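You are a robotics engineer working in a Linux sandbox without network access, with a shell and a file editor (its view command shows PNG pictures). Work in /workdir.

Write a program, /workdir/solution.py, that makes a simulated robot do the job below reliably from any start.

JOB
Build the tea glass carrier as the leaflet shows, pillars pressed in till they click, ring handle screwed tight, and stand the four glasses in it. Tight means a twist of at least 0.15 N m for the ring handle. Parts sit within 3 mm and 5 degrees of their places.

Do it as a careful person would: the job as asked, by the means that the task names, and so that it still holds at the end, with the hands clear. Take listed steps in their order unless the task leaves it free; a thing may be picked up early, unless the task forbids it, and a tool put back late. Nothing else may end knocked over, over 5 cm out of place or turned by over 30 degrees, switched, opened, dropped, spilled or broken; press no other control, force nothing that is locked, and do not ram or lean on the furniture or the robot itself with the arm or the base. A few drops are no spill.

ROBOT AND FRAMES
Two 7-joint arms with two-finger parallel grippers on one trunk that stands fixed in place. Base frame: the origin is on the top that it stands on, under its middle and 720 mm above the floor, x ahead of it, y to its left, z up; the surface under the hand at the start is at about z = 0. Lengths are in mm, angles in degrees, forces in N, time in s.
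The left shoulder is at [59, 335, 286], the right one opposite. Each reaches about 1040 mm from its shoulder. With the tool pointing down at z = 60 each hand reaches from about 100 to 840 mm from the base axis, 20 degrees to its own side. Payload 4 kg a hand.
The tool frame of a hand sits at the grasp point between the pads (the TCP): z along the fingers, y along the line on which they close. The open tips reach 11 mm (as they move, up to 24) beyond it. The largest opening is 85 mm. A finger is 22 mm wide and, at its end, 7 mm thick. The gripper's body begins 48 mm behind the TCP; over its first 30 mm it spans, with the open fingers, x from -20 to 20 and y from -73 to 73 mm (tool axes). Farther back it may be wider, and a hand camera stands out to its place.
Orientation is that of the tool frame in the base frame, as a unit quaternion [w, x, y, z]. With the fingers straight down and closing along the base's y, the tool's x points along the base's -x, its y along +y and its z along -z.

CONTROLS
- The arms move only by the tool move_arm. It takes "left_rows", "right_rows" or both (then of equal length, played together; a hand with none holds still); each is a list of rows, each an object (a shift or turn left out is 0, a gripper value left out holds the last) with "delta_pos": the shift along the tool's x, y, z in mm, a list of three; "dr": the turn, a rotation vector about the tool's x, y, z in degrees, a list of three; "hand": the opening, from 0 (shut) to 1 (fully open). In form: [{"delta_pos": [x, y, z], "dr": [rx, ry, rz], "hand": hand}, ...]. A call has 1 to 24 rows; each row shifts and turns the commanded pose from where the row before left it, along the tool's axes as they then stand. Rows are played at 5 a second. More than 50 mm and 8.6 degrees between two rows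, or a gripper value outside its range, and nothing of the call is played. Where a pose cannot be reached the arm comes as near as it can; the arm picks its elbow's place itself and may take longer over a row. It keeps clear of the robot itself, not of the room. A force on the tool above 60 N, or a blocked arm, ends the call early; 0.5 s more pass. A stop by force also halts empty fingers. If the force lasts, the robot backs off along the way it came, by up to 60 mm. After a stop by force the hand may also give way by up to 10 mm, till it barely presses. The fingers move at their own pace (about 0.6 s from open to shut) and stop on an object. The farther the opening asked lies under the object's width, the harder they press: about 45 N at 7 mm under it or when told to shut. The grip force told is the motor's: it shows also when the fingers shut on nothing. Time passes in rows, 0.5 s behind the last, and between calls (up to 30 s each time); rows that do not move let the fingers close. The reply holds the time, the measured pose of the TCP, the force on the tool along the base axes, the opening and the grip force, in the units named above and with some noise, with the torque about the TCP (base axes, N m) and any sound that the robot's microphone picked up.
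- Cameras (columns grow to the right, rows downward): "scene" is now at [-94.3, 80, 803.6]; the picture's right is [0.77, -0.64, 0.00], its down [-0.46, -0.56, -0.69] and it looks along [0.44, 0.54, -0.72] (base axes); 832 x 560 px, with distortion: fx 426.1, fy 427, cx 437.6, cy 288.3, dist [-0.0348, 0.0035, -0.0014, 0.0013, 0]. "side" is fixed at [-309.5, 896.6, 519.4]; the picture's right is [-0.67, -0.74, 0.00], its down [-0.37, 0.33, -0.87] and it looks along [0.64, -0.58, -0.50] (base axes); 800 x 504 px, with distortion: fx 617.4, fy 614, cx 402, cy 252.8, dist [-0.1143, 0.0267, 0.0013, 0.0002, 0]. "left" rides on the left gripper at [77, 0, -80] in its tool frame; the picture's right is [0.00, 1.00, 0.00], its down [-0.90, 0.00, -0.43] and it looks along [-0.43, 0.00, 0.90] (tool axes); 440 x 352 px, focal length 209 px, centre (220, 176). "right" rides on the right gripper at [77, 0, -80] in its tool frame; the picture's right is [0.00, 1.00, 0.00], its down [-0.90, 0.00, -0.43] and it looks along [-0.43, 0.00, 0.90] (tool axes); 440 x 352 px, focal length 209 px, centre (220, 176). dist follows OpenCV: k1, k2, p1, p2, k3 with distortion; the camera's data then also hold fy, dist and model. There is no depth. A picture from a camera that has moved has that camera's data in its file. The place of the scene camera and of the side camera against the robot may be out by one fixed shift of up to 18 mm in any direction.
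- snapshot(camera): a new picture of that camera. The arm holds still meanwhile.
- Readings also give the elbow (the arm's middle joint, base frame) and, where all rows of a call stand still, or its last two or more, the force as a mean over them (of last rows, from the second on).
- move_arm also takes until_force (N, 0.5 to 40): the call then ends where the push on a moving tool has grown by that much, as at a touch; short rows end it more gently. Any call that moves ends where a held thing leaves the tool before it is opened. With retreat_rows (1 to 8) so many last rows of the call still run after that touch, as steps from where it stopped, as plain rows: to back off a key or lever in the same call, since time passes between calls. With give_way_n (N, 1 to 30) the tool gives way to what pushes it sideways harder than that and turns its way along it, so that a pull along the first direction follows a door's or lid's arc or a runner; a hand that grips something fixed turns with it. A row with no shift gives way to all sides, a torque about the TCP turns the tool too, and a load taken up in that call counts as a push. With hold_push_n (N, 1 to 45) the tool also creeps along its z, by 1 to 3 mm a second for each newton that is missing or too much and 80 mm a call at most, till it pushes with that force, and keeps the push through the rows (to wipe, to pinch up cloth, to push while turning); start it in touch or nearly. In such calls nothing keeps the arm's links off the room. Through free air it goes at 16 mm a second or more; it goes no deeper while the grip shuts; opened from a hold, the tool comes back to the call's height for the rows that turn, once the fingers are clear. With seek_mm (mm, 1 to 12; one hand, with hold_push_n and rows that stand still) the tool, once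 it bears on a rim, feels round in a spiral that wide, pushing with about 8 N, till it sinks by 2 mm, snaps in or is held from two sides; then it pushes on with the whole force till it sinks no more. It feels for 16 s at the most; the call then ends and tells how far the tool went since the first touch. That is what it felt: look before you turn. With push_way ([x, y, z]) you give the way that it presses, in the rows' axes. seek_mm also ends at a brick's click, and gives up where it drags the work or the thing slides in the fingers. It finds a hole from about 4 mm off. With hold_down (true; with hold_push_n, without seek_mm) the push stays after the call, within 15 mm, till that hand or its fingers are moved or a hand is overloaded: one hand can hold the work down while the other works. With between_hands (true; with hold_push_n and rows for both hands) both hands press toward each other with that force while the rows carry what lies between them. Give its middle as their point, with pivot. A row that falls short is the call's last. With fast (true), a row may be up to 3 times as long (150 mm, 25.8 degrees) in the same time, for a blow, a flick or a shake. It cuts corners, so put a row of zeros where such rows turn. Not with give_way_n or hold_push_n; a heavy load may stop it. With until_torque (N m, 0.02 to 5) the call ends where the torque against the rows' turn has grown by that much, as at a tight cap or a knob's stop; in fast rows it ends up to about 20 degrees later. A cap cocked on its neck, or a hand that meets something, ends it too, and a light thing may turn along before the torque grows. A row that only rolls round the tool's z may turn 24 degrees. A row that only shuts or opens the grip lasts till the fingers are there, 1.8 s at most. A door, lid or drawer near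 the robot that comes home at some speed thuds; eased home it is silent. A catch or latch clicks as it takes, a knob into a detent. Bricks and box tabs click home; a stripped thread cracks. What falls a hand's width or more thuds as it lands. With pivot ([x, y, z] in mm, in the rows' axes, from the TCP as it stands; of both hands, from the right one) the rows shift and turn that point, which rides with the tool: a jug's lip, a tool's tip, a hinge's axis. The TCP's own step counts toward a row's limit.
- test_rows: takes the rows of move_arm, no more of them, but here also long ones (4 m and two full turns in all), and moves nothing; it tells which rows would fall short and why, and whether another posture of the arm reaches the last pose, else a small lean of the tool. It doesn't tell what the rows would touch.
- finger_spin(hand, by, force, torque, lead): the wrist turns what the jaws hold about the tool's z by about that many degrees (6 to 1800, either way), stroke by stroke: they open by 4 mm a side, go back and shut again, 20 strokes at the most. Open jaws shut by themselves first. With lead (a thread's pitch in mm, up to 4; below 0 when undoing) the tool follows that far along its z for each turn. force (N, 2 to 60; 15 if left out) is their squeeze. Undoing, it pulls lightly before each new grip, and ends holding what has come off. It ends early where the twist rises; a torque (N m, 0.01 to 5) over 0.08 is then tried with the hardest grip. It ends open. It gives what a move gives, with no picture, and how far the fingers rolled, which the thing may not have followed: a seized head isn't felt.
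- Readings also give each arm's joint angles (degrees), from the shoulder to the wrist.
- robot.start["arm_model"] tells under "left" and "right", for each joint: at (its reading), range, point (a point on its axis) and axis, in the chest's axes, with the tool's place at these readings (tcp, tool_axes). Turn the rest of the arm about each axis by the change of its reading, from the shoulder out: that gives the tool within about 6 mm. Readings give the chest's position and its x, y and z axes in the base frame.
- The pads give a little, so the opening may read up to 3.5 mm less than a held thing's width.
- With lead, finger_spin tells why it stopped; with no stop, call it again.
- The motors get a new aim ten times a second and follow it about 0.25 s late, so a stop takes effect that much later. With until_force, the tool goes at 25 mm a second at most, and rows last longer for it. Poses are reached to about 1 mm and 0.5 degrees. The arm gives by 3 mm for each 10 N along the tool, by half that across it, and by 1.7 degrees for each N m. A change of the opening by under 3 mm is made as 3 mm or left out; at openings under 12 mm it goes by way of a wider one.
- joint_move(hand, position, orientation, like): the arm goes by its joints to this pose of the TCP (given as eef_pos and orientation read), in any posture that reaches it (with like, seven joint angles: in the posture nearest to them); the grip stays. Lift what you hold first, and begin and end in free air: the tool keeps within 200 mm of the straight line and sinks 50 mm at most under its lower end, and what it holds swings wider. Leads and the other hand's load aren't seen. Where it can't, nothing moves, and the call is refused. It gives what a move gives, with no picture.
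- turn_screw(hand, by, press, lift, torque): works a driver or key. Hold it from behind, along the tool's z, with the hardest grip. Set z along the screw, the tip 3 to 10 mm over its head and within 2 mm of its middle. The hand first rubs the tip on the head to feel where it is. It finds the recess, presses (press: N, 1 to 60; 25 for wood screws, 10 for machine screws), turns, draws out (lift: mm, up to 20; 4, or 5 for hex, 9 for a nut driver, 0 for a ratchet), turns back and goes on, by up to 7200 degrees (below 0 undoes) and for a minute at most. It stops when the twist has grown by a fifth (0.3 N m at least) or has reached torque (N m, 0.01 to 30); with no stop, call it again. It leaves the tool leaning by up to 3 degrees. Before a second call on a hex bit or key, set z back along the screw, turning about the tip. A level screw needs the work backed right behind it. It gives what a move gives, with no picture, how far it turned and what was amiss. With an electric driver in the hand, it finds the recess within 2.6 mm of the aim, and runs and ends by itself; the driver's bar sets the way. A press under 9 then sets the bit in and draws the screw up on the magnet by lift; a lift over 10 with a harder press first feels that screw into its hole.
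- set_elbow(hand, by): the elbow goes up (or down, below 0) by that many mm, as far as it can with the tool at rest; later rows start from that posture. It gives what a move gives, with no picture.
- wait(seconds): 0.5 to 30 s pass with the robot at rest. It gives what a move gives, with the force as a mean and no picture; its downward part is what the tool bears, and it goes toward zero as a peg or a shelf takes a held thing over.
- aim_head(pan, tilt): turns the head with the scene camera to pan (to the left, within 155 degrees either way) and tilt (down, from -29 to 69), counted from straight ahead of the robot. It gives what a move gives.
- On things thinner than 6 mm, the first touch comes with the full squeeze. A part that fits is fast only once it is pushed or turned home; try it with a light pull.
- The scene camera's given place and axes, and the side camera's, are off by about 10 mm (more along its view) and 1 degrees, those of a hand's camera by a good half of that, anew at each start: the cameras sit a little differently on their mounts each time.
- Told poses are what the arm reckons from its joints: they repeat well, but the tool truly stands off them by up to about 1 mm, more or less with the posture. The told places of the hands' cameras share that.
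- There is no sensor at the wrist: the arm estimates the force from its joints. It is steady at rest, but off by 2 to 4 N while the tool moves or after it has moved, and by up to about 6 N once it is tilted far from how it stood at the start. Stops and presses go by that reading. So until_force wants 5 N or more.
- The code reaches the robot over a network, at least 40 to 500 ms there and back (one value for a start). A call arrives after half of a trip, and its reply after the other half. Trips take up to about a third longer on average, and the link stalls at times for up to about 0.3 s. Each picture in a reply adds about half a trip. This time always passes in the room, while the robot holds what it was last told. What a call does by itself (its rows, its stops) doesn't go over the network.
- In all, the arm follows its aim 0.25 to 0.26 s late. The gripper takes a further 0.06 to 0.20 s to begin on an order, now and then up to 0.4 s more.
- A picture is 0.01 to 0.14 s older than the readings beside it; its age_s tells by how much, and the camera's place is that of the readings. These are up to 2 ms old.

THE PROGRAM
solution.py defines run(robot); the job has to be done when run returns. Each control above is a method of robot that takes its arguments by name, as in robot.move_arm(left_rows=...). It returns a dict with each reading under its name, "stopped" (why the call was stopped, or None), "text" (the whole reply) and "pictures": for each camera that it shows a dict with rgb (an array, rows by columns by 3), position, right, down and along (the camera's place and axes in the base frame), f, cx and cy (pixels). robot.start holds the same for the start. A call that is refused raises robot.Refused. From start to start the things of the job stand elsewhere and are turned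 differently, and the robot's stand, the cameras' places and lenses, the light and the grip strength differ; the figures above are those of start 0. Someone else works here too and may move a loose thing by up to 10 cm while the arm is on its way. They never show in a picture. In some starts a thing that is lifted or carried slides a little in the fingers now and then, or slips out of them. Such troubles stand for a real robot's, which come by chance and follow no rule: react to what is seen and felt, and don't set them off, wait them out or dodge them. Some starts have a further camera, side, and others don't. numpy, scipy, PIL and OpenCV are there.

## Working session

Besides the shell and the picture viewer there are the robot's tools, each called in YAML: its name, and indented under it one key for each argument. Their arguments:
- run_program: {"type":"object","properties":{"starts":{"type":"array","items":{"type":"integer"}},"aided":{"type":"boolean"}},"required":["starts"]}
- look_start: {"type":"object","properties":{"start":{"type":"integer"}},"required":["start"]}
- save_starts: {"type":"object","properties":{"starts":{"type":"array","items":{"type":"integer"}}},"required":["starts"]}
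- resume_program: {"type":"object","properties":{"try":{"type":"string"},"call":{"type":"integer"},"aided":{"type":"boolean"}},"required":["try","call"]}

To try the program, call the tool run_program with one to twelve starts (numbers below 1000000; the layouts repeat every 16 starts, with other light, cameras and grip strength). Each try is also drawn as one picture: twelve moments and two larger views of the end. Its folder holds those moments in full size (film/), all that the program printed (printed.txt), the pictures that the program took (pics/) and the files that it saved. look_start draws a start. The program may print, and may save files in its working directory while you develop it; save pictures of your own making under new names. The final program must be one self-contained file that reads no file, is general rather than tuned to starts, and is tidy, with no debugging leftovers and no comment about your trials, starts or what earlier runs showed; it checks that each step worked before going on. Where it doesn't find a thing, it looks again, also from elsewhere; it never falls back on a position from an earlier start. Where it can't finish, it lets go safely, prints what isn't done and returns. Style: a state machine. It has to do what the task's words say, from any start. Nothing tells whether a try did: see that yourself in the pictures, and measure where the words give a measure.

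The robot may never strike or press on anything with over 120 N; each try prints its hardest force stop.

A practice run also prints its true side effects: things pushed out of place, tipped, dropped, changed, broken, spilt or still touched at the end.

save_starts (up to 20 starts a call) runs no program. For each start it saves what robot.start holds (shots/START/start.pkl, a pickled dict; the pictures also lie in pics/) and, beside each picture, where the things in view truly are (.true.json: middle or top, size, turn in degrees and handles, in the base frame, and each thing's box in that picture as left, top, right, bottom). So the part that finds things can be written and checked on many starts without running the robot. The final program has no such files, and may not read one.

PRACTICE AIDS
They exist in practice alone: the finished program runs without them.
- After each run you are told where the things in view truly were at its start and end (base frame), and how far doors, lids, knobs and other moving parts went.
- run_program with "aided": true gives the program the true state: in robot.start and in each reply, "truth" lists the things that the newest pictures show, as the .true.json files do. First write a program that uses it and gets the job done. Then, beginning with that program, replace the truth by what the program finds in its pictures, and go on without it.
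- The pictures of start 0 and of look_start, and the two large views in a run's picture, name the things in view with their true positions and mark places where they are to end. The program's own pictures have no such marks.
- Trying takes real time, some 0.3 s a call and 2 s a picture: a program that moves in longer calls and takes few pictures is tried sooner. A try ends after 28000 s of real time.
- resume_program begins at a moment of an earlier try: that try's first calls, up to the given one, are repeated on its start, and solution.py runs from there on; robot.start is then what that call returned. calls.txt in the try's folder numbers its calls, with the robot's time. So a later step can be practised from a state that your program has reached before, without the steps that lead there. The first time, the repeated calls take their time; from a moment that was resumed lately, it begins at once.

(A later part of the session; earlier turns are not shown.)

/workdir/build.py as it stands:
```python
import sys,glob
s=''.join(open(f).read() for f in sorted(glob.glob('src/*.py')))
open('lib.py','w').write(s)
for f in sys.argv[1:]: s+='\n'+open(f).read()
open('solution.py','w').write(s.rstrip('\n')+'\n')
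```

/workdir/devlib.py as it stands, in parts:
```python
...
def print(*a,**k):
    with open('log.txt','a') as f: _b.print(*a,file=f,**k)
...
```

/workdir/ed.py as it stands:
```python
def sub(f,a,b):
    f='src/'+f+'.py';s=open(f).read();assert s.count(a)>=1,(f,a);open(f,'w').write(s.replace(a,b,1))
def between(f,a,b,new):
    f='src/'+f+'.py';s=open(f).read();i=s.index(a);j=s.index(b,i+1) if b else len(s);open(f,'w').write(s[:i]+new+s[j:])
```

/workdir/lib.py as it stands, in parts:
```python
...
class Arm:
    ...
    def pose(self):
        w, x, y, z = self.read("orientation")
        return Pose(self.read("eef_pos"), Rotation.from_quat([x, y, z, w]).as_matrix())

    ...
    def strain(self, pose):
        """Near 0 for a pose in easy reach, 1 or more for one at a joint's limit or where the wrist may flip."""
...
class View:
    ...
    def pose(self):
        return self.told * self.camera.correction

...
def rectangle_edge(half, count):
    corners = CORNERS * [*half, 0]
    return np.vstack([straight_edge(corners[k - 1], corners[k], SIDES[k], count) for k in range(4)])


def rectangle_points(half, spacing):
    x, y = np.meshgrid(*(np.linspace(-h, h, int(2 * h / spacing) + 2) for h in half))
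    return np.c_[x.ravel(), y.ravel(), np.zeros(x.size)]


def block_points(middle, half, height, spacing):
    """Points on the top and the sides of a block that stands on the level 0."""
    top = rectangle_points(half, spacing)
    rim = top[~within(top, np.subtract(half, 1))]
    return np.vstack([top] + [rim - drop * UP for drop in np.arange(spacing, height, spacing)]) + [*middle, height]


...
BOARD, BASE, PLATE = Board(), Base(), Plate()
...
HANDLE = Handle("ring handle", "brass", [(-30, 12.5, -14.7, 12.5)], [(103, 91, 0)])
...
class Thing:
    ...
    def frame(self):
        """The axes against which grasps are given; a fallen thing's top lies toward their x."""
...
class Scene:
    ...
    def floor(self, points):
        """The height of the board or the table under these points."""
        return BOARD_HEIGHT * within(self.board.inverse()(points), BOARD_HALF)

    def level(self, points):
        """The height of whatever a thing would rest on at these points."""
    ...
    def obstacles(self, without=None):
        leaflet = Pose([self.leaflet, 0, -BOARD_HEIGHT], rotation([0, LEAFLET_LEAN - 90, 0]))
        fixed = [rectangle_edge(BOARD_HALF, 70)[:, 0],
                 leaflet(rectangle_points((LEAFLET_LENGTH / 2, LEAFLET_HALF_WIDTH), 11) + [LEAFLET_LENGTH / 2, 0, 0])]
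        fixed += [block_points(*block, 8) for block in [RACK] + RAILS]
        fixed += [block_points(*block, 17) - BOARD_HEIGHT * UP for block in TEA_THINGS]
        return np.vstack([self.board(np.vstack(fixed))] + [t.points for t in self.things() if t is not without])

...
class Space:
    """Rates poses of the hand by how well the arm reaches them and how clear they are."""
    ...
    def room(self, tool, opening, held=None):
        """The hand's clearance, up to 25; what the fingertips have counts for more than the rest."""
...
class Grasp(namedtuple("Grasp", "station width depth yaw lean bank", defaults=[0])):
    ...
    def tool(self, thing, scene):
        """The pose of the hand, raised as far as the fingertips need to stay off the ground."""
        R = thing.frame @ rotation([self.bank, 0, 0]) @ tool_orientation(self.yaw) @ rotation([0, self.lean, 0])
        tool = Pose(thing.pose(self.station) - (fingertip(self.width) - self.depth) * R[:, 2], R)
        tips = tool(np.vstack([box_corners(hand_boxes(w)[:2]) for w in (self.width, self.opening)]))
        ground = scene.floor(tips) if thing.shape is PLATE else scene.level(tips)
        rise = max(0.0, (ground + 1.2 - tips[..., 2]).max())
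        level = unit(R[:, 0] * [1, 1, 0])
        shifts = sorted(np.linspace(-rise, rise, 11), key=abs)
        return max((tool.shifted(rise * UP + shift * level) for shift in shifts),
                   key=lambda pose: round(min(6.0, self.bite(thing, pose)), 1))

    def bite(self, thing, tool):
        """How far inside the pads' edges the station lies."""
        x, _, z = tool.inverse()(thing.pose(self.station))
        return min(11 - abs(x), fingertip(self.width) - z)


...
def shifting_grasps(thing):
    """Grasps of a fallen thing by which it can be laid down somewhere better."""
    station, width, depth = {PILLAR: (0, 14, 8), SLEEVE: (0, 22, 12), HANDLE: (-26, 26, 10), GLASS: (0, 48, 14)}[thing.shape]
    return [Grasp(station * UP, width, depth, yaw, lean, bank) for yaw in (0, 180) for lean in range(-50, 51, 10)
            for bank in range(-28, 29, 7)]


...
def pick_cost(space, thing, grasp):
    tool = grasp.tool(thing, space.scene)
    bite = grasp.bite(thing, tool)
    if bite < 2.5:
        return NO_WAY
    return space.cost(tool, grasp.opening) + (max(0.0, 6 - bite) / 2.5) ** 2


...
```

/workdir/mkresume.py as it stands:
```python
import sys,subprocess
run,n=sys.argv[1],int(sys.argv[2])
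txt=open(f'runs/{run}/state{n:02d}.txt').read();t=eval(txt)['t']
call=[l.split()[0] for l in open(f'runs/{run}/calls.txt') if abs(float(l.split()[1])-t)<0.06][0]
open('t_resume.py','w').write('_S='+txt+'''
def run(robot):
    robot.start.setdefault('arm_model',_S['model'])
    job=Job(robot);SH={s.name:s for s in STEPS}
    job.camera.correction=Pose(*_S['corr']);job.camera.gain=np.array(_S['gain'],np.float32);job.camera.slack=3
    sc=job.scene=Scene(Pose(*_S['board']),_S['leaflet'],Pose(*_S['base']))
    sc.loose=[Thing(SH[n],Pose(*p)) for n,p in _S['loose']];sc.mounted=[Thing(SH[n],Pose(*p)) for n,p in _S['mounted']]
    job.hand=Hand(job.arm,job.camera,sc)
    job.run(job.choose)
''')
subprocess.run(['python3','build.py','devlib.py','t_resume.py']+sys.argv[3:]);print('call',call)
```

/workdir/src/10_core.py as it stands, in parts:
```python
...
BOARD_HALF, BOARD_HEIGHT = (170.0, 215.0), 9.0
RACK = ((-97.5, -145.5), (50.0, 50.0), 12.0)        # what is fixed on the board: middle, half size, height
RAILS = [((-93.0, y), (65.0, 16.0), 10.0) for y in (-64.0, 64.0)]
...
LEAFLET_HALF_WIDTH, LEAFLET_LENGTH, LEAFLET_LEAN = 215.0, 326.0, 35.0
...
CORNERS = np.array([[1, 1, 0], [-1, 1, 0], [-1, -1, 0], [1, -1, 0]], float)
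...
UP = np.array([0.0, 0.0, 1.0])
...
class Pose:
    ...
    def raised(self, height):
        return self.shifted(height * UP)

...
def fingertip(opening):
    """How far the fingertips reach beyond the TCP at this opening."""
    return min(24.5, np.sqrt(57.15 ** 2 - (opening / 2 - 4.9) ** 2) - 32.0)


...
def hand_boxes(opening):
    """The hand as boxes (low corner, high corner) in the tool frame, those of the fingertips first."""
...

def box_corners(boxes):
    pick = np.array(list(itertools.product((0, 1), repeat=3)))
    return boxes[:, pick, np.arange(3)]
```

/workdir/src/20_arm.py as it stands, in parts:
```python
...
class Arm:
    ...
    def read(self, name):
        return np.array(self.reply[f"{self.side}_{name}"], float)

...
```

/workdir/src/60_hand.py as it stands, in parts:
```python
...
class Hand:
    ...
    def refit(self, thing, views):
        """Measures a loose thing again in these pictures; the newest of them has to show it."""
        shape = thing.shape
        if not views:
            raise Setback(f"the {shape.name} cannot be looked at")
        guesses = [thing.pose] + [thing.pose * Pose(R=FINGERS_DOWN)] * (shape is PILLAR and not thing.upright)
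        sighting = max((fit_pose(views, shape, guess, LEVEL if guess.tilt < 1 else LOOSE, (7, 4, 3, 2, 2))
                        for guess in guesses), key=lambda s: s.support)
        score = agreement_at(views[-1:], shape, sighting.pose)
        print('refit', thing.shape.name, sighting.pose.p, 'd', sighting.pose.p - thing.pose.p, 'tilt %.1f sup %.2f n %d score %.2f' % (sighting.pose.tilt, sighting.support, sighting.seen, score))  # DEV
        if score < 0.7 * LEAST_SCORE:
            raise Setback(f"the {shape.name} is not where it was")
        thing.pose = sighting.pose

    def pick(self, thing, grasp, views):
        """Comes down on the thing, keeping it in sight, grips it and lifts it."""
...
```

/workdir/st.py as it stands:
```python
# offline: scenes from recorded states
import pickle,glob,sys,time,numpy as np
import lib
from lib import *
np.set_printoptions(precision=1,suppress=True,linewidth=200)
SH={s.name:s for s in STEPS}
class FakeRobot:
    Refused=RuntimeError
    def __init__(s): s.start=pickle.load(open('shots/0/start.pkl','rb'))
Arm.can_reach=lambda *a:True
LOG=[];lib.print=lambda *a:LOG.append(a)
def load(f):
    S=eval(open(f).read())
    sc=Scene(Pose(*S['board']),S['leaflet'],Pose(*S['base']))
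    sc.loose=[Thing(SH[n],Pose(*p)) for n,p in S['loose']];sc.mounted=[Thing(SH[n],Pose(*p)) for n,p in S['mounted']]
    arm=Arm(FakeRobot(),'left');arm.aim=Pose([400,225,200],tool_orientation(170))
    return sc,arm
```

View /workdir/v/r73.png

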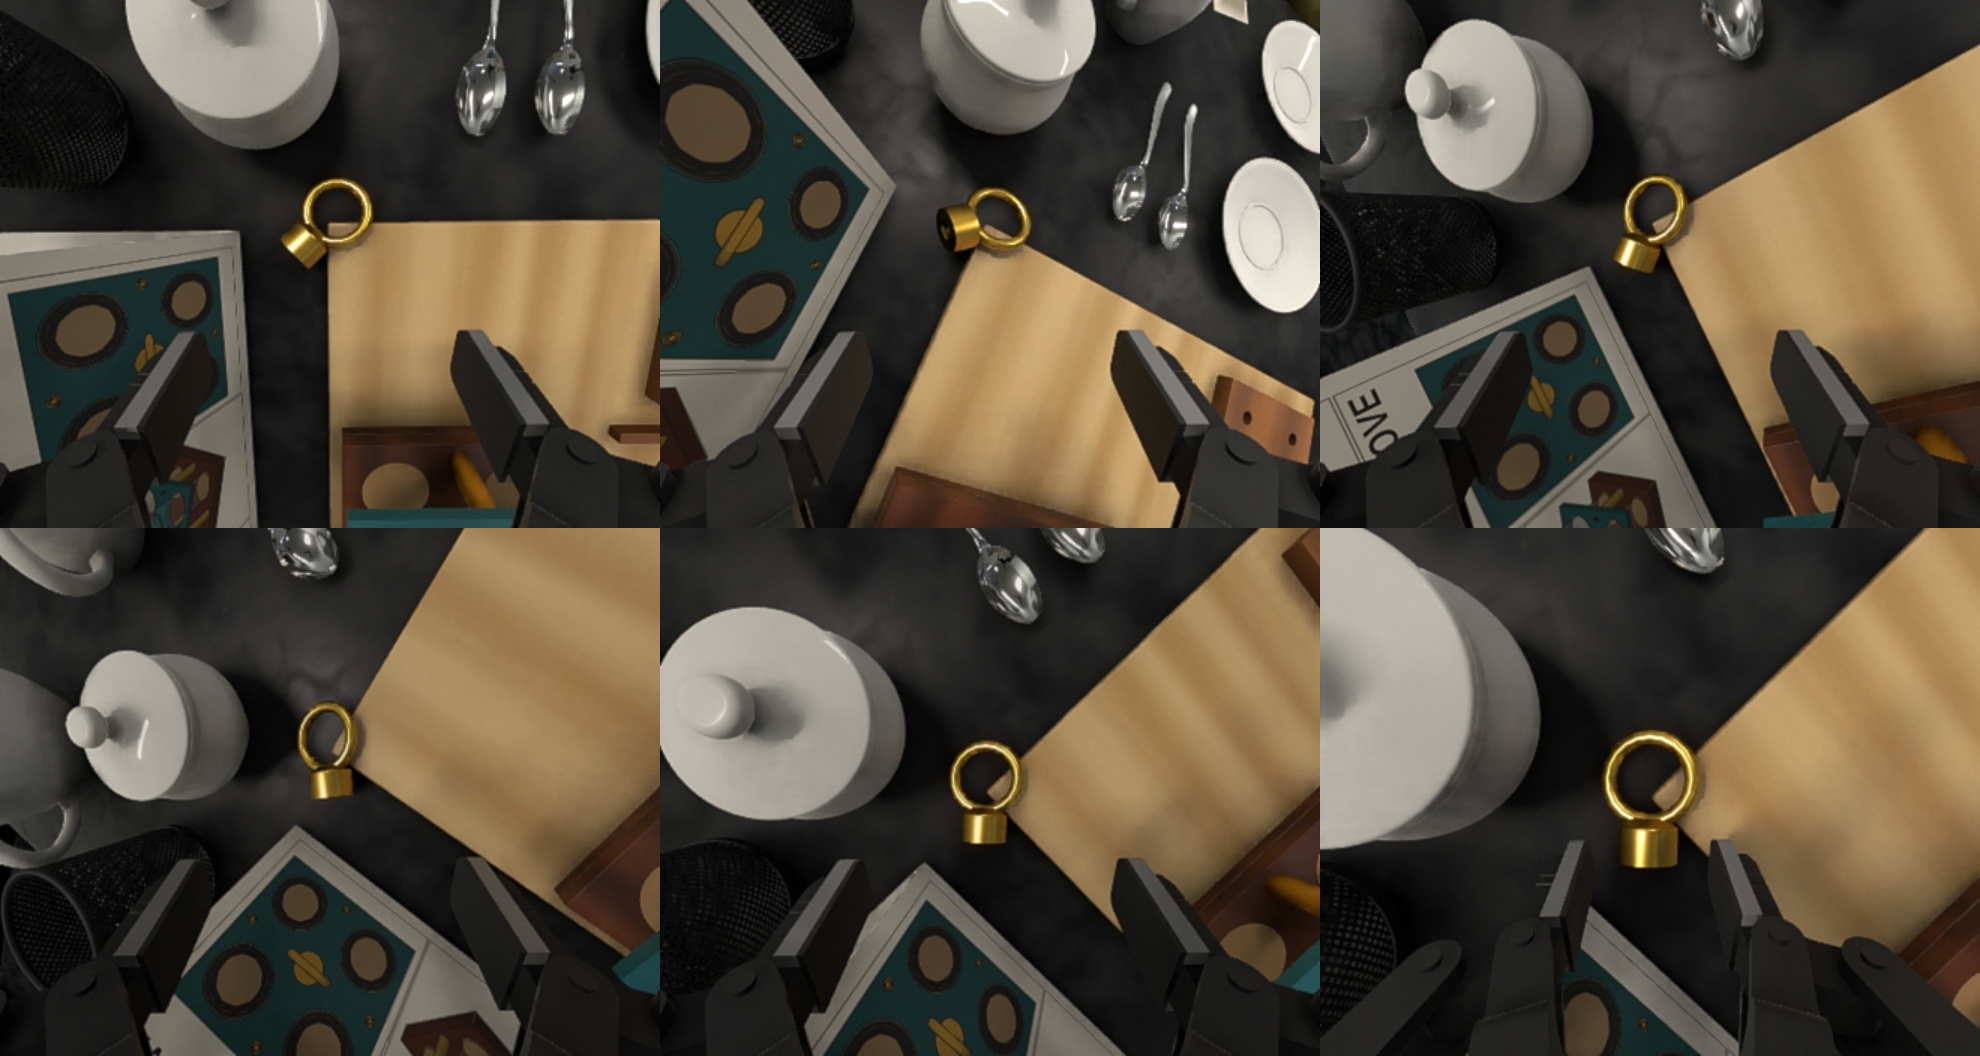

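```bash
cd /workdir && python3 build.py devlib.py && cat > o9.py <<'EOF'
from st import *
import lib
for f in sorted(glob.glob('runs/018_start73/state06*.txt')):
    sc,arm=load(f)
    t=[t for t in sc.loose if t.shape is HANDLE][0]
    sp=Space(arm,sc,0)
    print(f,t.pose.p,round(t.pose.tilt),'roll',round(np.degrees(np.arcsin(t.frame[2,1]))),'hub',t.pose([0,0,-22]),'board',sc.board.p,round(sc.board.yaw,1),sc.leaflet)
    rows=[]
    for g in shifting_grasps(t):
        tool=g.tool(t,sc);b=g.bite(t,tool)
        rows.append((pick_cost(sp,t,g),g.yaw,g.lean,g.bank,b,arm.strain(tool),sp.room(tool,g.opening),6*abs(tool.R[2,1])))
    rows=np.array(rows)
    print(rows[np.argsort(rows[:,0])][:6])
    if 'state06.txt' in f:
        for r in rows[(rows[:,4]>1.5)&(abs(rows[:,2])<=30)]: print(r)
EOF
python3 o9.py
```

```text
runs/018_start73/state06.txt [511.2   9.5  11.1] 99 roll -16 hub [526.6  24.7  14.7] board [341.4 225.1   9. ] 0.4 226.0
[[  2.9 180.   20.   14.    6.2   0.    4.4   0.2]
 [  3.2 180.   20.    7.    8.1   0.    3.4   0.9]
 [  4.4   0.    0.   21.    3.3   0.    3.1   0.5]
 [  4.4 180.    0.   21.    3.3   0.    3.1   0.5]
 [  4.8 180.   30.   21.    2.6   0.    4.1   0.5]
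 [100.    0.  -50.  -28.    1.9   9.   -0.3   4.2]]
[100.    0.  -30.  -14.    2.1   9.    0.    3. ]
[100.9   0.  -30.   -7.    3.7   0.8   0.    2.3]
[100.    0.  -30.    0.    6.1   0.2   0.    1.6]
[100.    0.  -30.    7.    7.4   0.    0.    0.9]
[100.    0.  -30.   14.    5.7   0.    0.    0.2]
[101.8   0.  -30.   21.    2.6   0.    0.    0.5]
[100.    0.  -30.   28.    6.3   0.  -45.8   1.3]
[100.    0.  -20.  -14.    2.4   9.    0.    3. ]
[100.6   0.  -20.   -7.    4.1   0.7   0.    2.3]
[100.    0.  -20.    0.    6.    0.    0.    1.6]
[100.    0.  -20.    7.    8.1   0.    0.    0.9]
[100.    0.  -20.   14.    6.2   0.    2.    0.2]
[100.    0.  -20.   21.    7.8   0.    0.    0.5]
[100.    0.  -20.   28.    6.2   0.   -1.4   1.3]
[100.    0.  -10.  -21.    1.6   9.    0.    3.6]
[101.6   0.  -10.  -14.    2.8   9.    0.    3. ]
[100.2   0.  -10.   -7.    4.8   0.5   0.    2.3]
[100.    0.  -10.    0.    6.9   0.    0.    1.6]
[100.    0.  -10.    7.    9.3   0.    0.    0.9]
[100.    0.  -10.   14.    7.7   0.    0.1   0.2]
[100.    0.  -10.   21.    6.1   0.  -29.6   0.5]
[100.5   0.  -10.   28.    4.2   0.  -50.7   1.3]
[100.    0.    0.  -21.    1.8   9.    0.    3.6]
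[101.2   0.    0.  -14.    3.3   1.    0.    3. ]
[100.    0.    0.   -7.    5.5   0.4   0.    2.3]
[100.    0.    0.    0.    8.6   0.    0.    1.6]
[100.    0.    0.    7.    7.3   0.    0.    0.9]
[100.    0.    0.   14.    5.6   0.    0.    0.2]
[ 4.4  0.   0.  21.   3.3  0.   3.1  0.5]
[100.    0.   10.  -21.    1.6   9.    0.    3.6]
[101.6   0.   10.  -14.    2.8   0.9   0.    3. ]
[100.2   0.   10.   -7.    4.8   0.2   0.    2.3]
[100.    0.   10.    0.    6.9   0.    0.    1.6]
[100.    0.   10.    7.    6.    0.    0.    0.9]
[100.2   0.   10.   14.    5.    0.    0.    0.2]
[101.5   0.   10.   21.    2.9   0.    0.2   0.5]
[100.    0.   20.  -14.    2.4   0.7   0.    3. ]
[100.6   0.   20.   -7.    4.1   0.1   0.    2.3]
[100.    0.   20.    0.    6.    0.    0.    1.6]
[100.    0.   20.    7.    6.    0.    0.    0.9]
[100.4   0.   20.   14.    4.4   0.    0.    0.2]
[100.    0.   20.   21.    2.1   0.    0.    0.5]
[100.    0.   30.  -14.    2.1   0.6   0.    3. ]
[100.9   0.   30.   -7.    3.7   0.    0.    2.3]
[100.    0.   30.    0.    6.1   0.    0.    1.6]
[100.    0.   30.    7.    6.3   0.    0.    0.9]
[100.7   0.   30.   14.    4.    0.    0.    0.2]
[100.    0.   30.   21.    1.9   0.    0.    0.5]
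[100.  180.  -30.  -14.    2.1   0.6   0.    3. ]
[100.9 180.  -30.   -7.    3.7   0.    0.    2.3]
[100.  180.  -30.    0.    6.1   0.    0.    1.6]
[100.  180.  -30.    7.    6.3   0.    0.    0.9]
[100.7 180.  -30.   14.    4.    0.    0.    0.2]
[100.  180.  -30.   21.    1.9   0.    0.    0.5]
[100.  180.  -20.  -14.    2.4   0.7   0.    3. ]
[100.6 180.  -20.   -7.    4.1   0.1   0.    2.3]
[100.  180.  -20.    0.    6.    0.    0.    1.6]
[100.  180.  -20.    7.    6.    0.    0.    0.9]
[100.4 180.  -20.   14.    4.4   0.    0.    0.2]
[100.  180.  -20.   21.    2.1   0.    0.    0.5]
[100.  180.  -10.  -21.    1.6   9.    0.    3.6]
[101.6 180.  -10.  -14.    2.8   0.9   0.    3. ]
[100.2 180.  -10.   -7.    4.8   0.2   0.    2.3]
[100.  180.  -10.    0.    6.9   0.    0.    1.6]
[100.  180.  -10.    7.    6.    0.    0.    0.9]
[100.2 180.  -10.   14.    5.    0.    0.    0.2]
[101.5 180.  -10.   21.    2.9   0.    0.2   0.5]
[100.  180.    0.  -21.    1.8   9.    0.    3.6]
[101.2 180.    0.  -14.    3.3   1.    0.    3. ]
[100.  180.    0.   -7.    5.5   0.4   0.    2.3]
[100.  180.    0.    0.    8.6   0.    0.    1.6]
[100.  180.    0.    7.    7.3   0.    0.    0.9]
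[100.  180.    0.   14.    5.6   0.    0.    0.2]
[  4.4 180.    0.   21.    3.3   0.    3.1   0.5]
[100.  180.   10.  -21.    1.6   9.    0.    3.6]
[101.6 180.   10.  -14.    2.8   9.    0.    3. ]
[100.2 180.   10.   -7.    4.8   0.5   0.    2.3]
[100.  180.   10.    0.    6.9   0.    0.    1.6]
[100.  180.   10.    7.    9.3   0.    0.    0.9]
[100.  180.   10.   14.    7.7   0.    0.1   0.2]
[100.  180.   10.   21.    6.1   0.  -29.6   0.5]
[100.5 180.   10.   28.    4.2   0.  -50.7   1.3]
[100.  180.   20.  -14.    2.4   9.    0.    3. ]
[100.6 180.   20.   -7.    4.1   0.7   0.    2.3]
[100.  180.   20.    0.    6.    0.    0.    1.6]
[  3.2 180.   20.    7.    8.1   0.    3.4   0.9]
[  2.9 180.   20.   14.    6.2   0.    4.4   0.2]
[100.  180.   20.   21.    7.8   0.    0.    0.5]
[100.  180.   20.   28.    6.2   0.   -1.4   1.3]
[100.  180.   30.  -14.    2.1   9.    0.    3. ]
[100.9 180.   30.   -7.    3.7   0.8   0.    2.3]
[100.  180.   30.    0.    6.1   0.2   0.    1.6]
[100.  180.   30.    7.    7.4   0.    0.    0.9]
[100.  180.   30.   14.    5.7   0.    2.9   0.2]
[  4.8 180.   30.   21.    2.6   0.    4.1   0.5]
[100.  180.   30.   28.    6.3   0.  -45.8   1.3]
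runs/018_start73/state06_1.txt [512.    7.5   8.3] 100 roll -15 hub [527.2  22.9  12.1] board [340.9 224.8   9. ] 0.4 226.0
[[  4.6 180.   30.   14.    3.1   0.    3.2   0.1]
 [100.    0.  -50.  -28.    0.5   9.    0.    4.1]
 [100.    0.  -50.  -14.    1.1   9.    0.    2.9]
 [100.    0.  -50.  -21.    0.5   9.    0.    3.5]
 [100.    0.  -50.   21.    0.3   0.    0.    0.6]
 [100.    0.  -40.  -21.   -0.3   9.    0.    3.5]]
runs/018_start73/state06_2.txt [511.2   9.   10.8] 102 roll -14 hub [525.6  25.   15.3] board [341.  224.9   9. ] 0.4 226.0
[[  3.1 180.   20.   14.    6.    0.    3.8   0. ]
 [  3.1   0.  -20.   14.    6.    0.    3.8   0. ]
 [  3.1 180.   10.   14.    6.1   0.    3.6   0. ]
 [  3.1   0.  -10.   14.    6.1   0.    3.6   0. ]
 [  3.3 180.   30.   14.    5.4   0.    3.3   0. ]
 [  3.6 180.   10.   21.    3.7   0.    4.8   0.7]]
runs/018_start73/state06_3.txt [510.8   9.2  11.2] 100 roll -15 hub [526.1  24.5  15.1] board [341. 225.   9.] 0.4 226.0
[[  2.7 180.   20.   14.    6.2   0.    4.8   0.1]
 [  3.1 180.   30.   14.    5.7   0.    3.7   0.1]
 [  4.    0.    0.   21.    3.5   0.    4.    0.6]
 [  4.  180.    0.   21.    3.5   0.    4.    0.6]
 [  4.7 180.   30.   21.    2.6   0.    4.3   0.6]
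 [100.    0.  -50.  -28.    2.1   9.    0.    4.1]]
runs/018_start73/state06_4.txt [511.    8.8  10.6] 101 roll -14 hub [526.4  23.9  14.8] board [341.3 225.1   9. ] 0.4 226.0
[[  3.3 180.   20.    7.    7.8   0.    3.3   0.7]
 [  3.4 180.   30.   14.    4.8   0.    3.5   0. ]
 [  4.3   0.    0.   21.    2.8   0.    5.    0.8]
 [  4.3 180.    0.   21.    2.8   0.    5.    0.8]
 [100.    0.  -40.    0.    6.5   0.3   0.    1.4]
 [100.    0.  -50.  -28.    2.    9.    0.    4. ]]
```

```bash
cd /workdir && cat sim2.py && time python3 sim2.py 018 > /tmp/before.txt; python3 - <<'EOF'
from ed import *
sub('50_plan','''        tips = tool(np.vstack([box_corners(hand_boxes(w)[:2]) for w in (self.width, self.opening)]))
        ground = scene.floor(tips) if thing.shape is PLATE else scene.level(tips)
        rise = max(0.0, (ground + 1.2 - tips[..., 2]).max())
''','''        tips = tool(swept_tips(self.width, self.opening)) + 2 * CORNERS[:, None]
        ground = scene.floor(tips) if thing.shape is PLATE else scene.level(tips)
        rise = max(0.0, (ground + 1.2 - tips[..., 2]).max())
''')
sub('10_core','''def box_corners(boxes):''','''@cache
def swept_tips(width, opening):
    """Points that the fingertips pass, in the tool frame, as they shut from this opening to this width."""
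    return np.array([(x, side * (w / 2 + y), fingertip(w) - z) for w in np.linspace(width, opening, 3)
                     for x in (-11, -4, 4, 11) for y in (0, 8) for z in (0, 8) for side in (-1, 1)])


def box_corners(boxes):''')
sub('45_search','''        fixed = [rectangle_edge(BOARD_HALF, 70)[:, 0],
                 leaflet(rectangle_points((LEAFLET_LENGTH / 2, LEAFLET_HALF_WIDTH), 11) + [LEAFLET_LENGTH / 2, 0, 0])]
        fixed += [block_points(*block, 8) for block in [RACK] + RAILS]
''','''        ledges = np.vstack([rectangle_edge(BOARD_HALF, 70)[:, 0]] + [block_points(*block, 8) for block in [RACK] + RAILS])
        fixed = [ledges - 1.5 * UP,         # the fingertips may skim over these
                 leaflet(rectangle_points((LEAFLET_LENGTH / 2, LEAFLET_HALF_WIDTH), 11) + [LEAFLET_LENGTH / 2, 0, 0])]
''')
EOF
python3 build.py devlib.py; python3 o9.py | grep -A6 runs;  time python3 sim2.py 018 > /tmp/after.txt; diff /tmp/before.txt /tmp/after.txt | cut -c1-400
```

```text
from st import *
def go(f,verbose=2):
    sc,arm=load(f);out=[]
    left=STEPS[len(sc.mounted):]
    for sh in left:
        c=[t for t in sc.loose if t.shape is sh]
        if not c: out.append('missing '+sh.name);continue
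        th=sorted(c,key=lambda t:(not t.upright,-t.pose.p[0]))[0]
        for k in range(4):
            t=time.time();p=plan(Space(arm,sc,0),th)
            if not p: out.append('NO PLAN %s %s'%(sh.name,th.pose.p));break
            g,kind=p;tool=g.tool(th,sc);hold=tool.inverse()*th.pose;c=LOG[-1][2];sc.loose.remove(th);goal=Errand(Space(arm,sc,0),sh,kind).best_goal(hold,g.opening)[1];sc.loose.append(th);t2=tool_for(goal,hold)
            if c>verbose or kind!=Kind.MOUNT or time.time()-t>4: out.append('%s %s (%d,%d) c%.1f lean %d bank %d bite %.1f -> (%d,%d) %.0fs'%(sh.name[:5],kind.name,*th.pose.p[:2],c,g.lean,g.bank,g.bite(th,tool),*goal.p[:2],time.time()-t))
            th.pose=goal;th.moves+=1
            if kind==Kind.MOUNT:break
        sc.loose.remove(th);sc.mounted.append(Thing(sh,sc.base.inverse()*th.pose))
    return f+'\n   '+'\n   '.join(out)
if __name__=='__main__':
    from multiprocessing import Pool
    for o in Pool(6).imap(go,sorted(f for a in sys.argv[1:] for f in glob.glob(f'runs/{a}*/state00.txt'))): print(o)
runs/018_start73/state06.txt [511.2   9.5  11.1] 99 roll -16 hub [526.6  24.7  14.7] board [341.4 225.1   9. ] 0.4 226.0
[[  2.  180.   20.   14.    6.2   0.    7.4   0.2]
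 [  3.1 180.   20.    7.    7.    0.    3.8   0.9]
 [  3.3 180.   20.   21.    3.    0.    8.1   0.5]
 [  3.3 180.   30.   14.    4.6   0.    3.9   0.2]
 [  3.7   0.  -20.   21.    3.    0.    6.6   0.5]
 [  3.7 180.   10.   21.    4.2   0.    3.5   0.5]]
--
runs/018_start73/state06_1.txt [512.    7.5   8.3] 100 roll -15 hub [527.2  22.9  12.1] board [340.9 224.8   9. ] 0.4 226.0
[[  3.1 180.   20.   14.    3.6   0.    6.6   0.1]
 [  4.    0.  -20.   14.    3.6   0.    3.7   0.1]
 [100.    0.  -50.  -14.    1.1   9.    0.    2.9]
 [100.    0.  -50.  -28.    0.5   9.    0.    4.1]
 [100.    0.  -50.   21.    0.1   0.    0.    0.6]
 [100.    0.  -50.   14.    1.9   0.    0.    0.1]]
runs/018_start73/state06_2.txt [511.2   9.   10.8] 102 roll -14 hub [525.6  25.   15.3] board [341.  224.9   9. ] 0.4 226.0
[[  1.5 180.   20.   14.    5.1   0.    9.7   0. ]
 [  1.9 180.   30.   14.    4.6   0.    9.    0. ]
 [  2.3   0.  -20.   14.    5.1   0.    6.7   0. ]
 [  2.8 180.   20.    7.    6.9   0.    4.5   0.7]
 [  3.  180.   10.   21.    3.7   0.    6.7   0.7]
 [  3.    0.  -10.   21.    3.7   0.    6.7   0.7]]
runs/018_start73/state06_3.txt [510.8   9.2  11.2] 100 roll -15 hub [526.1  24.5  15.1] board [341. 225.   9.] 0.4 226.0
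[[  1.7 180.   20.   14.    6.2   0.    8.3   0.1]
 [  2.7 180.   30.   14.    4.7   0.    5.9   0.1]
 [  2.8 180.   20.    7.    7.1   0.    4.5   0.8]
 [  3.2   0.  -20.   21.    3.1   0.    8.    0.6]
 [  3.2 180.   20.   21.    3.1   0.    8.    0.6]
 [  3.6 180.   30.   21.    2.6   0.    8.    0.6]]
runs/018_start73/state06_4.txt [511.    8.8  10.6] 101 roll -14 hub [526.4  23.9  14.8] board [341.3 225.1   9. ] 0.4 226.0
[[  2.  180.   20.   14.    5.4   0.    7.5   0. ]
 [  2.4 180.   30.   14.    4.    0.    8.2   0. ]
 [  2.7 180.   20.    7.    7.3   0.    4.8   0.7]
 [  3.    0.  -20.   14.    5.4   0.    4.    0. ]
 [  3.5   0.  -10.   21.    3.6   0.    5.2   0.8]
 [  3.5 180.   10.   21.    3.6   0.    5.2   0.8]]
5,7c5,7
<    glass MOUNT (309,604) c1.5 lean -10 bank 0 bite 11.0 -> (469,384) 7s
<    glass STAND (551,560) c1.3 lean 10 bank 0 bite 11.0 -> (400,260) 0s
<    glass MOUNT (400,260) c1.2 lean -10 bank 0 bite 11.0 -> (389,384) 6s
---
>    glass MOUNT (309,604) c1.5 lean -10 bank 0 bite 11.0 -> (469,384) 6s
>    glass STAND (551,560) c1.3 lean 10 bank 0 bite 11.0 -> (400,260) 1s
>    glass MOUNT (400,260) c1.2 lean -10 bank 0 bite 11.0 -> (389,384) 5s
17,18c17,18
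<    sleev STAND (537,20) c2.8 lean -25 bank 0 bite 6.4 -> (347,41) 1s
<    ring  LAY (410,0) c1.4 lean 0 bank 0 bite 10.0 -> (393,10) 3s
---
>    sleev STAND (537,20) c2.7 lean -25 bank 0 bite 6.4 -> (347,41) 1s
>    ring  LAY (410,0) c1.2 lean 0 bank 0 bite 10.0 -> (393,10) 3s
19a20
>    glass MOUNT (428,293) c1.1 lean -10 bank 0 bite 11.0 -> (468,215) 4s
22c23
<    glass MOUNT (448,11) c1.5 lean -10 bank 0 bite 11.0 -> (388,215) 5s
---
>    glass MOUNT (448,11) c1.5 lean -10 bank 0 bite 11.0 -> (388,215) 6s
27c28
<    glass MOUNT (382,395) c1.1 lean -10 bank 0 bite 11.0 -> (469,184) 6s
---
>    glass MOUNT (382,395) c1.1 lean -10 bank 0 bite 11.0 -> (469,184) 5s
30,31c31,32
<    ring  LAY (511,9) c6.0 lean 20 bank 14 bite 6.2 -> (348,48) 3s
<    ring  STAND (348,48) c1.5 lean -40 bank 0 bite 4.6 -> (394,58) 1s
---
>    ring  LAY (511,9) c4.9 lean 20 bank 14 bite 6.2 -> (348,48) 2s
>    ring  STAND (348,48) c1.3 lean -40 bank 0 bite 4.6 -> (394,58) 1s
33c34
<    glass MOUNT (382,379) c1.1 lean -10 bank 0 bite 11.0 -> (468,185) 6s
---
>    glass MOUNT (382,379) c1.1 lean -10 bank 0 bite 11.0 -> (468,185) 5s
36,38c37,39
<    ring  LAY (402,60) c1.0 lean 0 bank 0 bite 10.0 -> (394,59) 3s
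<    ring  STAND (394,59) c0.9 lean -40 bank 0 bite 4.6 -> (395,57) 1s
<    glass MOUNT (402,367) c1.1 lean -10 bank 0 bite 11.0 -> (469,184) 6s
---
>    ring  LAY (402,60) c1.0 lean 0 bank 0 bite 10.0 -> (394,59) 4s
>    ring  STAND (394,59) c0.9 lean -40 bank 0 bite 4.6 -> (395,57) 0s
>    glass MOUNT (402,367) c1.1 lean -10 bank 0 bite 11.0 -> (469,184) 5s
40c41
<    glass LAY (123,425) c5.9 lean 0 bank 28 bite 8.0 -> (401,389) 2s
---
>    glass LAY (123,425) c5.9 lean 0 bank 28 bite 8.0 -> (401,389) 3s
44c45
<    ring  LAY (452,-10) c1.6 lean 0 bank 28 bite 10.0 -> (342,9) 3s
---
>    ring  LAY (452,-10) c1.5 lean 0 bank 21 bite 10.0 -> (342,9) 3s
52c53
<    ring  STAND (392,60) c0.9 lean -40 bank 0 bite 4.6 -> (393,58) 1s
---
>    ring  STAND (392,60) c0.9 lean -40 bank 0 bite 4.6 -> (393,58) 0s
55d55
<    glass MOUNT (312,361) c1.2 lean -10 bank 0 bite 11.0 -> (388,185) 4s
62,63c62,63
<    ring  STAND (393,59) c0.9 lean -40 bank 0 bite 4.6 -> (394,58) 0s
<    glass MOUNT (390,359) c1.0 lean -10 bank 0 bite 11.0 -> (468,265) 7s
---
>    ring  STAND (393,59) c0.9 lean -40 bank 0 bite 4.6 -> (394,58) 1s
>    glass MOUNT (390,359) c1.0 lean -10 bank 0 bite 11.0 -> (468,265) 6s
65c65
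<    glass STAND (547,378) c1.1 lean 10 bank 0 bite 11.0 -> (449,60) 0s
---
>    glass STAND (547,378) c1.1 lean 10 bank 0 bite 11.0 -> (449,60) 1s
67c67
<    ring  LAY (483,19) c4.4 lean 10 bank 0 bite 9.2 -> (393,60) 3s
---
>    ring  LAY (483,19) c4.3 lean 10 bank 0 bite 9.2 -> (393,60) 3s
74c74
<    ring  LAY (453,-9) c1.6 lean 0 bank 28 bite 10.0 -> (343,9) 3s
---
>    ring  LAY (453,-9) c1.6 lean 0 bank 21 bite 10.0 -> (343,9) 3s
real	0m51.968s
user	1m37.817s
sys	0m0.949s

real	0m51.799s
user	1m38.490s
sys	0m0.909s
```

```bash
cd /workdir && python3 - <<'EOF'
from ed import *
sub('60_hand','''        thing.pose = sighting.pose

''','''        thing.pose = sighting.pose.raised(max(0.0, -sighting.pose(shape.skin)[:, 2].min()))

''')
import glob,re
for f in sorted(glob.glob('runs/01[0-8]*/log.txt')):
    L=open(f,errors='ignore').read().split('\n');last=''
    for l in L:
        if l.startswith('refit'): last=l.split('[')[0][6:]
        if l.startswith('Setback'): print(f[5:18],last,'|',l[:110])
EOF
python3 mkresume.py 018_start73 6
```

```text
010_start20/l plate  | Setback: the base is not where it was.
015_start32/l pillar  | Setback: the pillar does not go in.
015_start32/l pillar  | Setback: the pillar does not go in.
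015_start32/l pillar  | Setback: the pillar does not go in.
015_start32/l glass  | Setback: the glass is not where it was.
015_start32/l glass  | Setback: no sleeve is in sight.
015_start32/l glass  | Setback: no sleeve is in sight.
015_start32/l glass  | Setback: no sleeve is in sight.
015_start32/l glass  | Setback: no sleeve is in sight.
015_start32/l glass  | Setback: no sleeve is in sight.
015_start32/l glass  | Setback: no sleeve is in sight.
015_start32/l glass  | Setback: no sleeve is in sight.
015_start32/l glass  | Setback: no sleeve is in sight.
015_start32/l glass  | Setback: no sleeve is in sight.
015_start35/l pillar  | Setback: the pillar does not go in.
015_start35/l glass  | Setback: the glass is not where it was.
015_start35/l glass  | Setback: a pose is out of reach.
015_start35/l glass  | Setback: a pose is out of reach.
015_start35/l glass  | Setback: a pose is out of reach.
015_start35/l glass  | Setback: a pose is out of reach.
015_start35/l glass  | Setback: a pose is out of reach.
015_start35/l glass  | Setback: a pose is out of reach.
015_start35/l glass  | Setback: a pose is out of reach.
015_start35/l glass  | Setback: a pose is out of reach.
015_start35/l glass  | Setback: a pose is out of reach.
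015_start35/l glass  | Setback: a pose is out of reach.
015_start35/l glass  | Setback: a pose is out of reach.
015_start42/l pillar  | Setback: the pillar does not go in.
015_start42/l pillar  | Setback: the pillar does not go in.
015_start42/l ring handle  | Setback: a pose is out of reach.
015_start42/l glass  | Setback: the glass is not where it was.
015_start42/l glass  | Setback: a pose is out of reach.
015_start42/l glass  | Setback: a pose is out of reach.
015_start42/l glass  | Setback: a pose is out of reach.
015_start42/l glass  | Setback: a pose is out of reach.
015_start42/l glass  | Setback: a pose is out of reach.
015_start42/l glass  | Setback: a pose is out of reach.
015_start42/l glass  | Setback: a pose is out of reach.
015_start42/l glass  | Setback: a pose is out of reach.
015_start42/l glass  | Setback: a pose is out of reach.
015_start42/l glass  | Setback: a pose is out of reach.
015_start47/l sleeve  | Setback: the sleeve does not go in.
015_start47/l glass  | Setback: the glass is not where it was.
015_start47/l glass  | Setback: the glass cannot be looked at.
015_start47/l glass  | Setback: the glass cannot be looked at.
015_start47/l glass  | Setback: the glass cannot be looked at.
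015_start47/l glass  | Setback: the glass cannot be looked at.
015_start47/l glass  | Setback: the glass cannot be looked at.
015_start47/l glass  | Setback: the glass cannot be looked at.
015_start47/l glass  | Setback: the glass cannot be looked at.
015_start47/l glass  | Setback: the glass cannot be looked at.
015_start47/l glass  | Setback: the glass cannot be looked at.
017_start49/l ring handle  | Setback: the move was stopped (stopped in row 4 (left hand): the held thing left the tool; the commanded pose 
017_start49/l glass  | Setback: the fingers did not close on the glass.
017_start56/l ring handle  | Setback: the hand finds no way to the ring handle.
017_start56/l ring handle  | Setback: the hand finds no way to the ring handle.
017_start56/l ring handle  | Setback: the hand finds no way to the ring handle.
017_start56/l ring handle  | Setback: the hand finds no way to the ring handle.
017_start56/l ring handle  | Setback: the hand finds no way to the ring handle.
017_start56/l ring handle  | Setback: the hand finds no way to the ring handle.
017_start56/l ring handle  | Setback: the hand finds no way to the ring handle.
017_start56/l ring handle  | Setback: the hand finds no way to the ring handle.
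017_start56/l ring handle  | Setback: the hand finds no way to the ring handle.
017_start56/l ring handle  | Setback: the hand finds no way to the ring handle.
017_start58/l glass  | Setback: the glass met something on its way down.
017_start58/l glass  | Setback: the move was stopped (stopped in row 3 (left hand): the force on the tool passed its limit at 60 N (t
017_start58/l glass  | Setback: the move was stopped (stopped in row 3 (left hand): the force on the tool passed its limit at 60 N (t
017_start58/l glass  | Setback: the move was stopped (stopped in row 3 (left hand): the force on the tool passed its limit at 60 N (t
017_start58/l glass  | Setback: the move was stopped (stopped in row 3 (left hand): the force on the tool passed its limit at 60 N (t
017_start58/l glass  | Setback: the glass met something on its way down.
017_start58/l glass  | Setback: the move was stopped (stopped in row 2 (left hand): the force on the tool passed its limit at 60 N (t
017_start58/l glass  | Setback: the move was stopped (stopped in row 3 (left hand): the force on the tool passed its limit at 60 N (t
017_start58/l glass  | Setback: the move was stopped (stopped in row 3 (left hand): the force on the tool passed its limit at 60 N (t
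017_start58/l glass  | Setback: the move was stopped (stopped in row 4 (left hand): the force on the tool passed its limit at 60 N (t
017_start59/l plate  | Setback: the carrier is not where it was.
017_start59/l plate  | Setback: the carrier is not where it was.
017_start59/l plate  | Setback: the carrier is not where it was.
017_start59/l plate  | Setback: the carrier is not where it was.
017_start59/l plate  | Setback: the carrier is not where it was.
017_start59/l ring handle  | Setback: the fingers did not close on the ring handle.
017_start59/l glass  | Setback: the fingers met something on their way to the glass.
017_start59/l glass  | Setback: the hand finds no way to the glass.
017_start59/l glass  | Setback: the hand finds no way to the glass.
017_start59/l glass  | Setback: the move was stopped (stopped in row 1 (left hand): the arm was blocked (arm near the robot's body); 
017_start59/l glass  | Setback: the glass does not show in its place.
017_start59/l glass  | Setback: the hand finds no way to the glass.
017_start59/l glass  | Setback: the hand finds no way to the glass.
017_start59/l glass  | Setback: the hand finds no way to the glass.
017_start59/l glass  | Setback: the hand finds no way to the glass.
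017_start59/l glass  | Setback: the hand finds no way to the glass.
017_start59/l glass  | Setback: the hand finds no way to the glass.
017_start59/l glass  | Setback: the hand finds no way to the glass.
017_start59/l glass  | Setback: the hand finds no way to the glass.
017_start59/l glass  | Setback: the hand finds no way to the glass.
017_start59/l glass  | Setback: the hand finds no way to the glass.
017_start59/l glass  | Setback: the hand finds no way to the glass.
017_start59/l glass  | Setback: the hand finds no way to the glass.
017_start59/l glass  | Setback: the hand finds no way to the glass.
017_start59/l glass  | Setback: the hand finds no way to the glass.
017_start59/l glass  | Setback: the hand finds no way to the glass.
017_start59/l glass  | Setback: the hand finds no way to the glass.
017_start59/l glass  | Setback: the hand finds no way to the glass.
017_start59/l glass  | Setback: the hand finds no way to the glass.
017_start59/l glass  | Setback: the glass does not show in its place.
017_start59/l glass  | Setback: the hand finds no way to the glass.
017_start63/l pillar  | Setback: the move was stopped (stopped in row 5 (left hand): the held thing left the tool; the commanded pose 
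017_start63/l glass  | Setback: the move was stopped (stopped in row 4 (left hand): the held thing left the tool; the commanded pose 
017_start63/l glass  | Setback: the glass is not where it was.
018_start64/l ring handle  | Setback: the move was stopped (stopped in row 3 (left hand): the held thing left the tool; the commanded pose 
018_start64/l ring handle  | Setback: the move was stopped (stopped in row 5 (left hand): the held thing left the tool; the commanded pose 
018_start64/l ring handle  | Setback: the move was stopped (stopped in row 4 (left hand): the held thing left the tool; the commanded pose 
018_start65/l glass  | Setback: the glass is not where it was.
018_start67/l glass  | Setback: the glass is not where it was.
018_start72/l ring handle  | Setback: the move was stopped (stopped in row 5 (left hand): the held thing left the tool; the commanded pose 
018_start73/l ring handle  | Setback: the hand finds no way to the ring handle.
018_start73/l ring handle  | Setback: the hand finds no way to the ring handle.
018_start73/l ring handle  | Setback: the fingers met something on their way to the ring handle.
018_start73/l ring handle  | Setback: the hand finds no way to the ring handle.
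018_start74/l glass  | Setback: it found no way there; nothing moved.
018_start74/l glass  | Setback: a pose is out of reach.
018_start74/l glass  | Setback: a pose is out of reach.
018_start74/l glass  | Setback: a pose is out of reach.
018_start74/l glass  | Setback: a pose is out of reach.
018_start74/l glass  | Setback: a pose is out of reach.
018_start74/l glass  | Setback: a pose is out of reach.
018_start74/l glass  | Setback: a pose is out of reach.
018_start74/l glass  | Setback: a pose is out of reach.
018_start74/l glass  | Setback: a pose is out of reach.
018_start79/l glass  | Setback: the glass is not where it was.
call 262
```

resume_program:
  try: "018_start73"
  call: 262
  aided: true

```text
start 73: the program ran to its end; ended at 845 s after 326 calls; force stops 0; side effects: none; picture: runs/021_start73/film.png
truly, at the start (base frame, mm): teal hole plate middle [249.0, 225.0, 22.0], turned -90.0 degrees; red sleeve middle [458.0, 107.0, 34.0], turned -41.0 degrees; tea glass middle [189.0, 365.0, 52.0], turned -70.0 degrees; tea glass middle [290.0, 358.0, 52.0], turned -179.0 degrees; tea glass middle [384.0, 380.0, 52.0], turned -90.0 degrees; tea glass middle [508.0, 390.0, 52.0], turned -79.0 degrees; brass pillar middle [217.0, 107.0, 41.0], turned -90.0 degrees; brass pillar middle [217.0, 52.0, 41.0], turned -90.0 degrees; brass pillar middle [272.0, 107.0, 41.0], turned -90.0 degrees; brass pillar middle [272.0, 52.0, 41.0], turned -90.0 degrees; ring handle middle [511.0, 8.0, 10.0], turned -45.0 degrees; mug middle [383.0, 575.0, 124.0], turned -128.0 degrees; mug middle [314.0, 582.0, 124.0], turned -114.0 degrees; tea cup middle [472.0, 581.0, 116.0], turned -97.0 degrees; tea cup middle [547.0, 574.0, 116.0],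 turned -92.0 degrees; serving tray middle [450.0, 650.0, 100.0], turned -90.0 degrees
truly, at the end (base frame, mm): teal hole plate middle [428.0, 226.0, 74.0], turned -90.0 degrees; red sleeve middle [428.0, 226.0, 102.0], turned -26.0 degrees; tea glass middle [388.0, 267.0, 72.0], turned 65.0 degrees; tea glass middle [468.0, 266.0, 72.0], turned -164.0 degrees; tea glass middle [387.0, 186.0, 72.0], turned -135.0 degrees; tea glass middle [468.0, 185.0, 72.0], turned -38.0 degrees; brass pillar middle [364.0, 226.0, 49.0], turned -90.0 degrees; brass pillar middle [429.0, 289.0, 49.0], turned -15.0 degrees; brass pillar middle [428.0, 161.0, 49.0], turned -75.0 degrees; brass pillar middle [492.0, 225.0, 49.0], turned -45.0 degrees; ring handle middle [428.0, 225.0, 157.0], turned -112.0 degrees; carrier base middle [428.0, 225.0, 73.0], turned -90.0 degrees; pale parts board middle [342.0, 225.0, 11.0], turned -90.0 degrees; glass carrier leaflet middle [665.0, 225.0, 133.0], turned -90.0 degrees; tea bag middle [382.0, -325.0, 4.0], turned 24.0 degrees; saucer middle [275.0, -270.0, 9.0], turned -90.0 degrees
```

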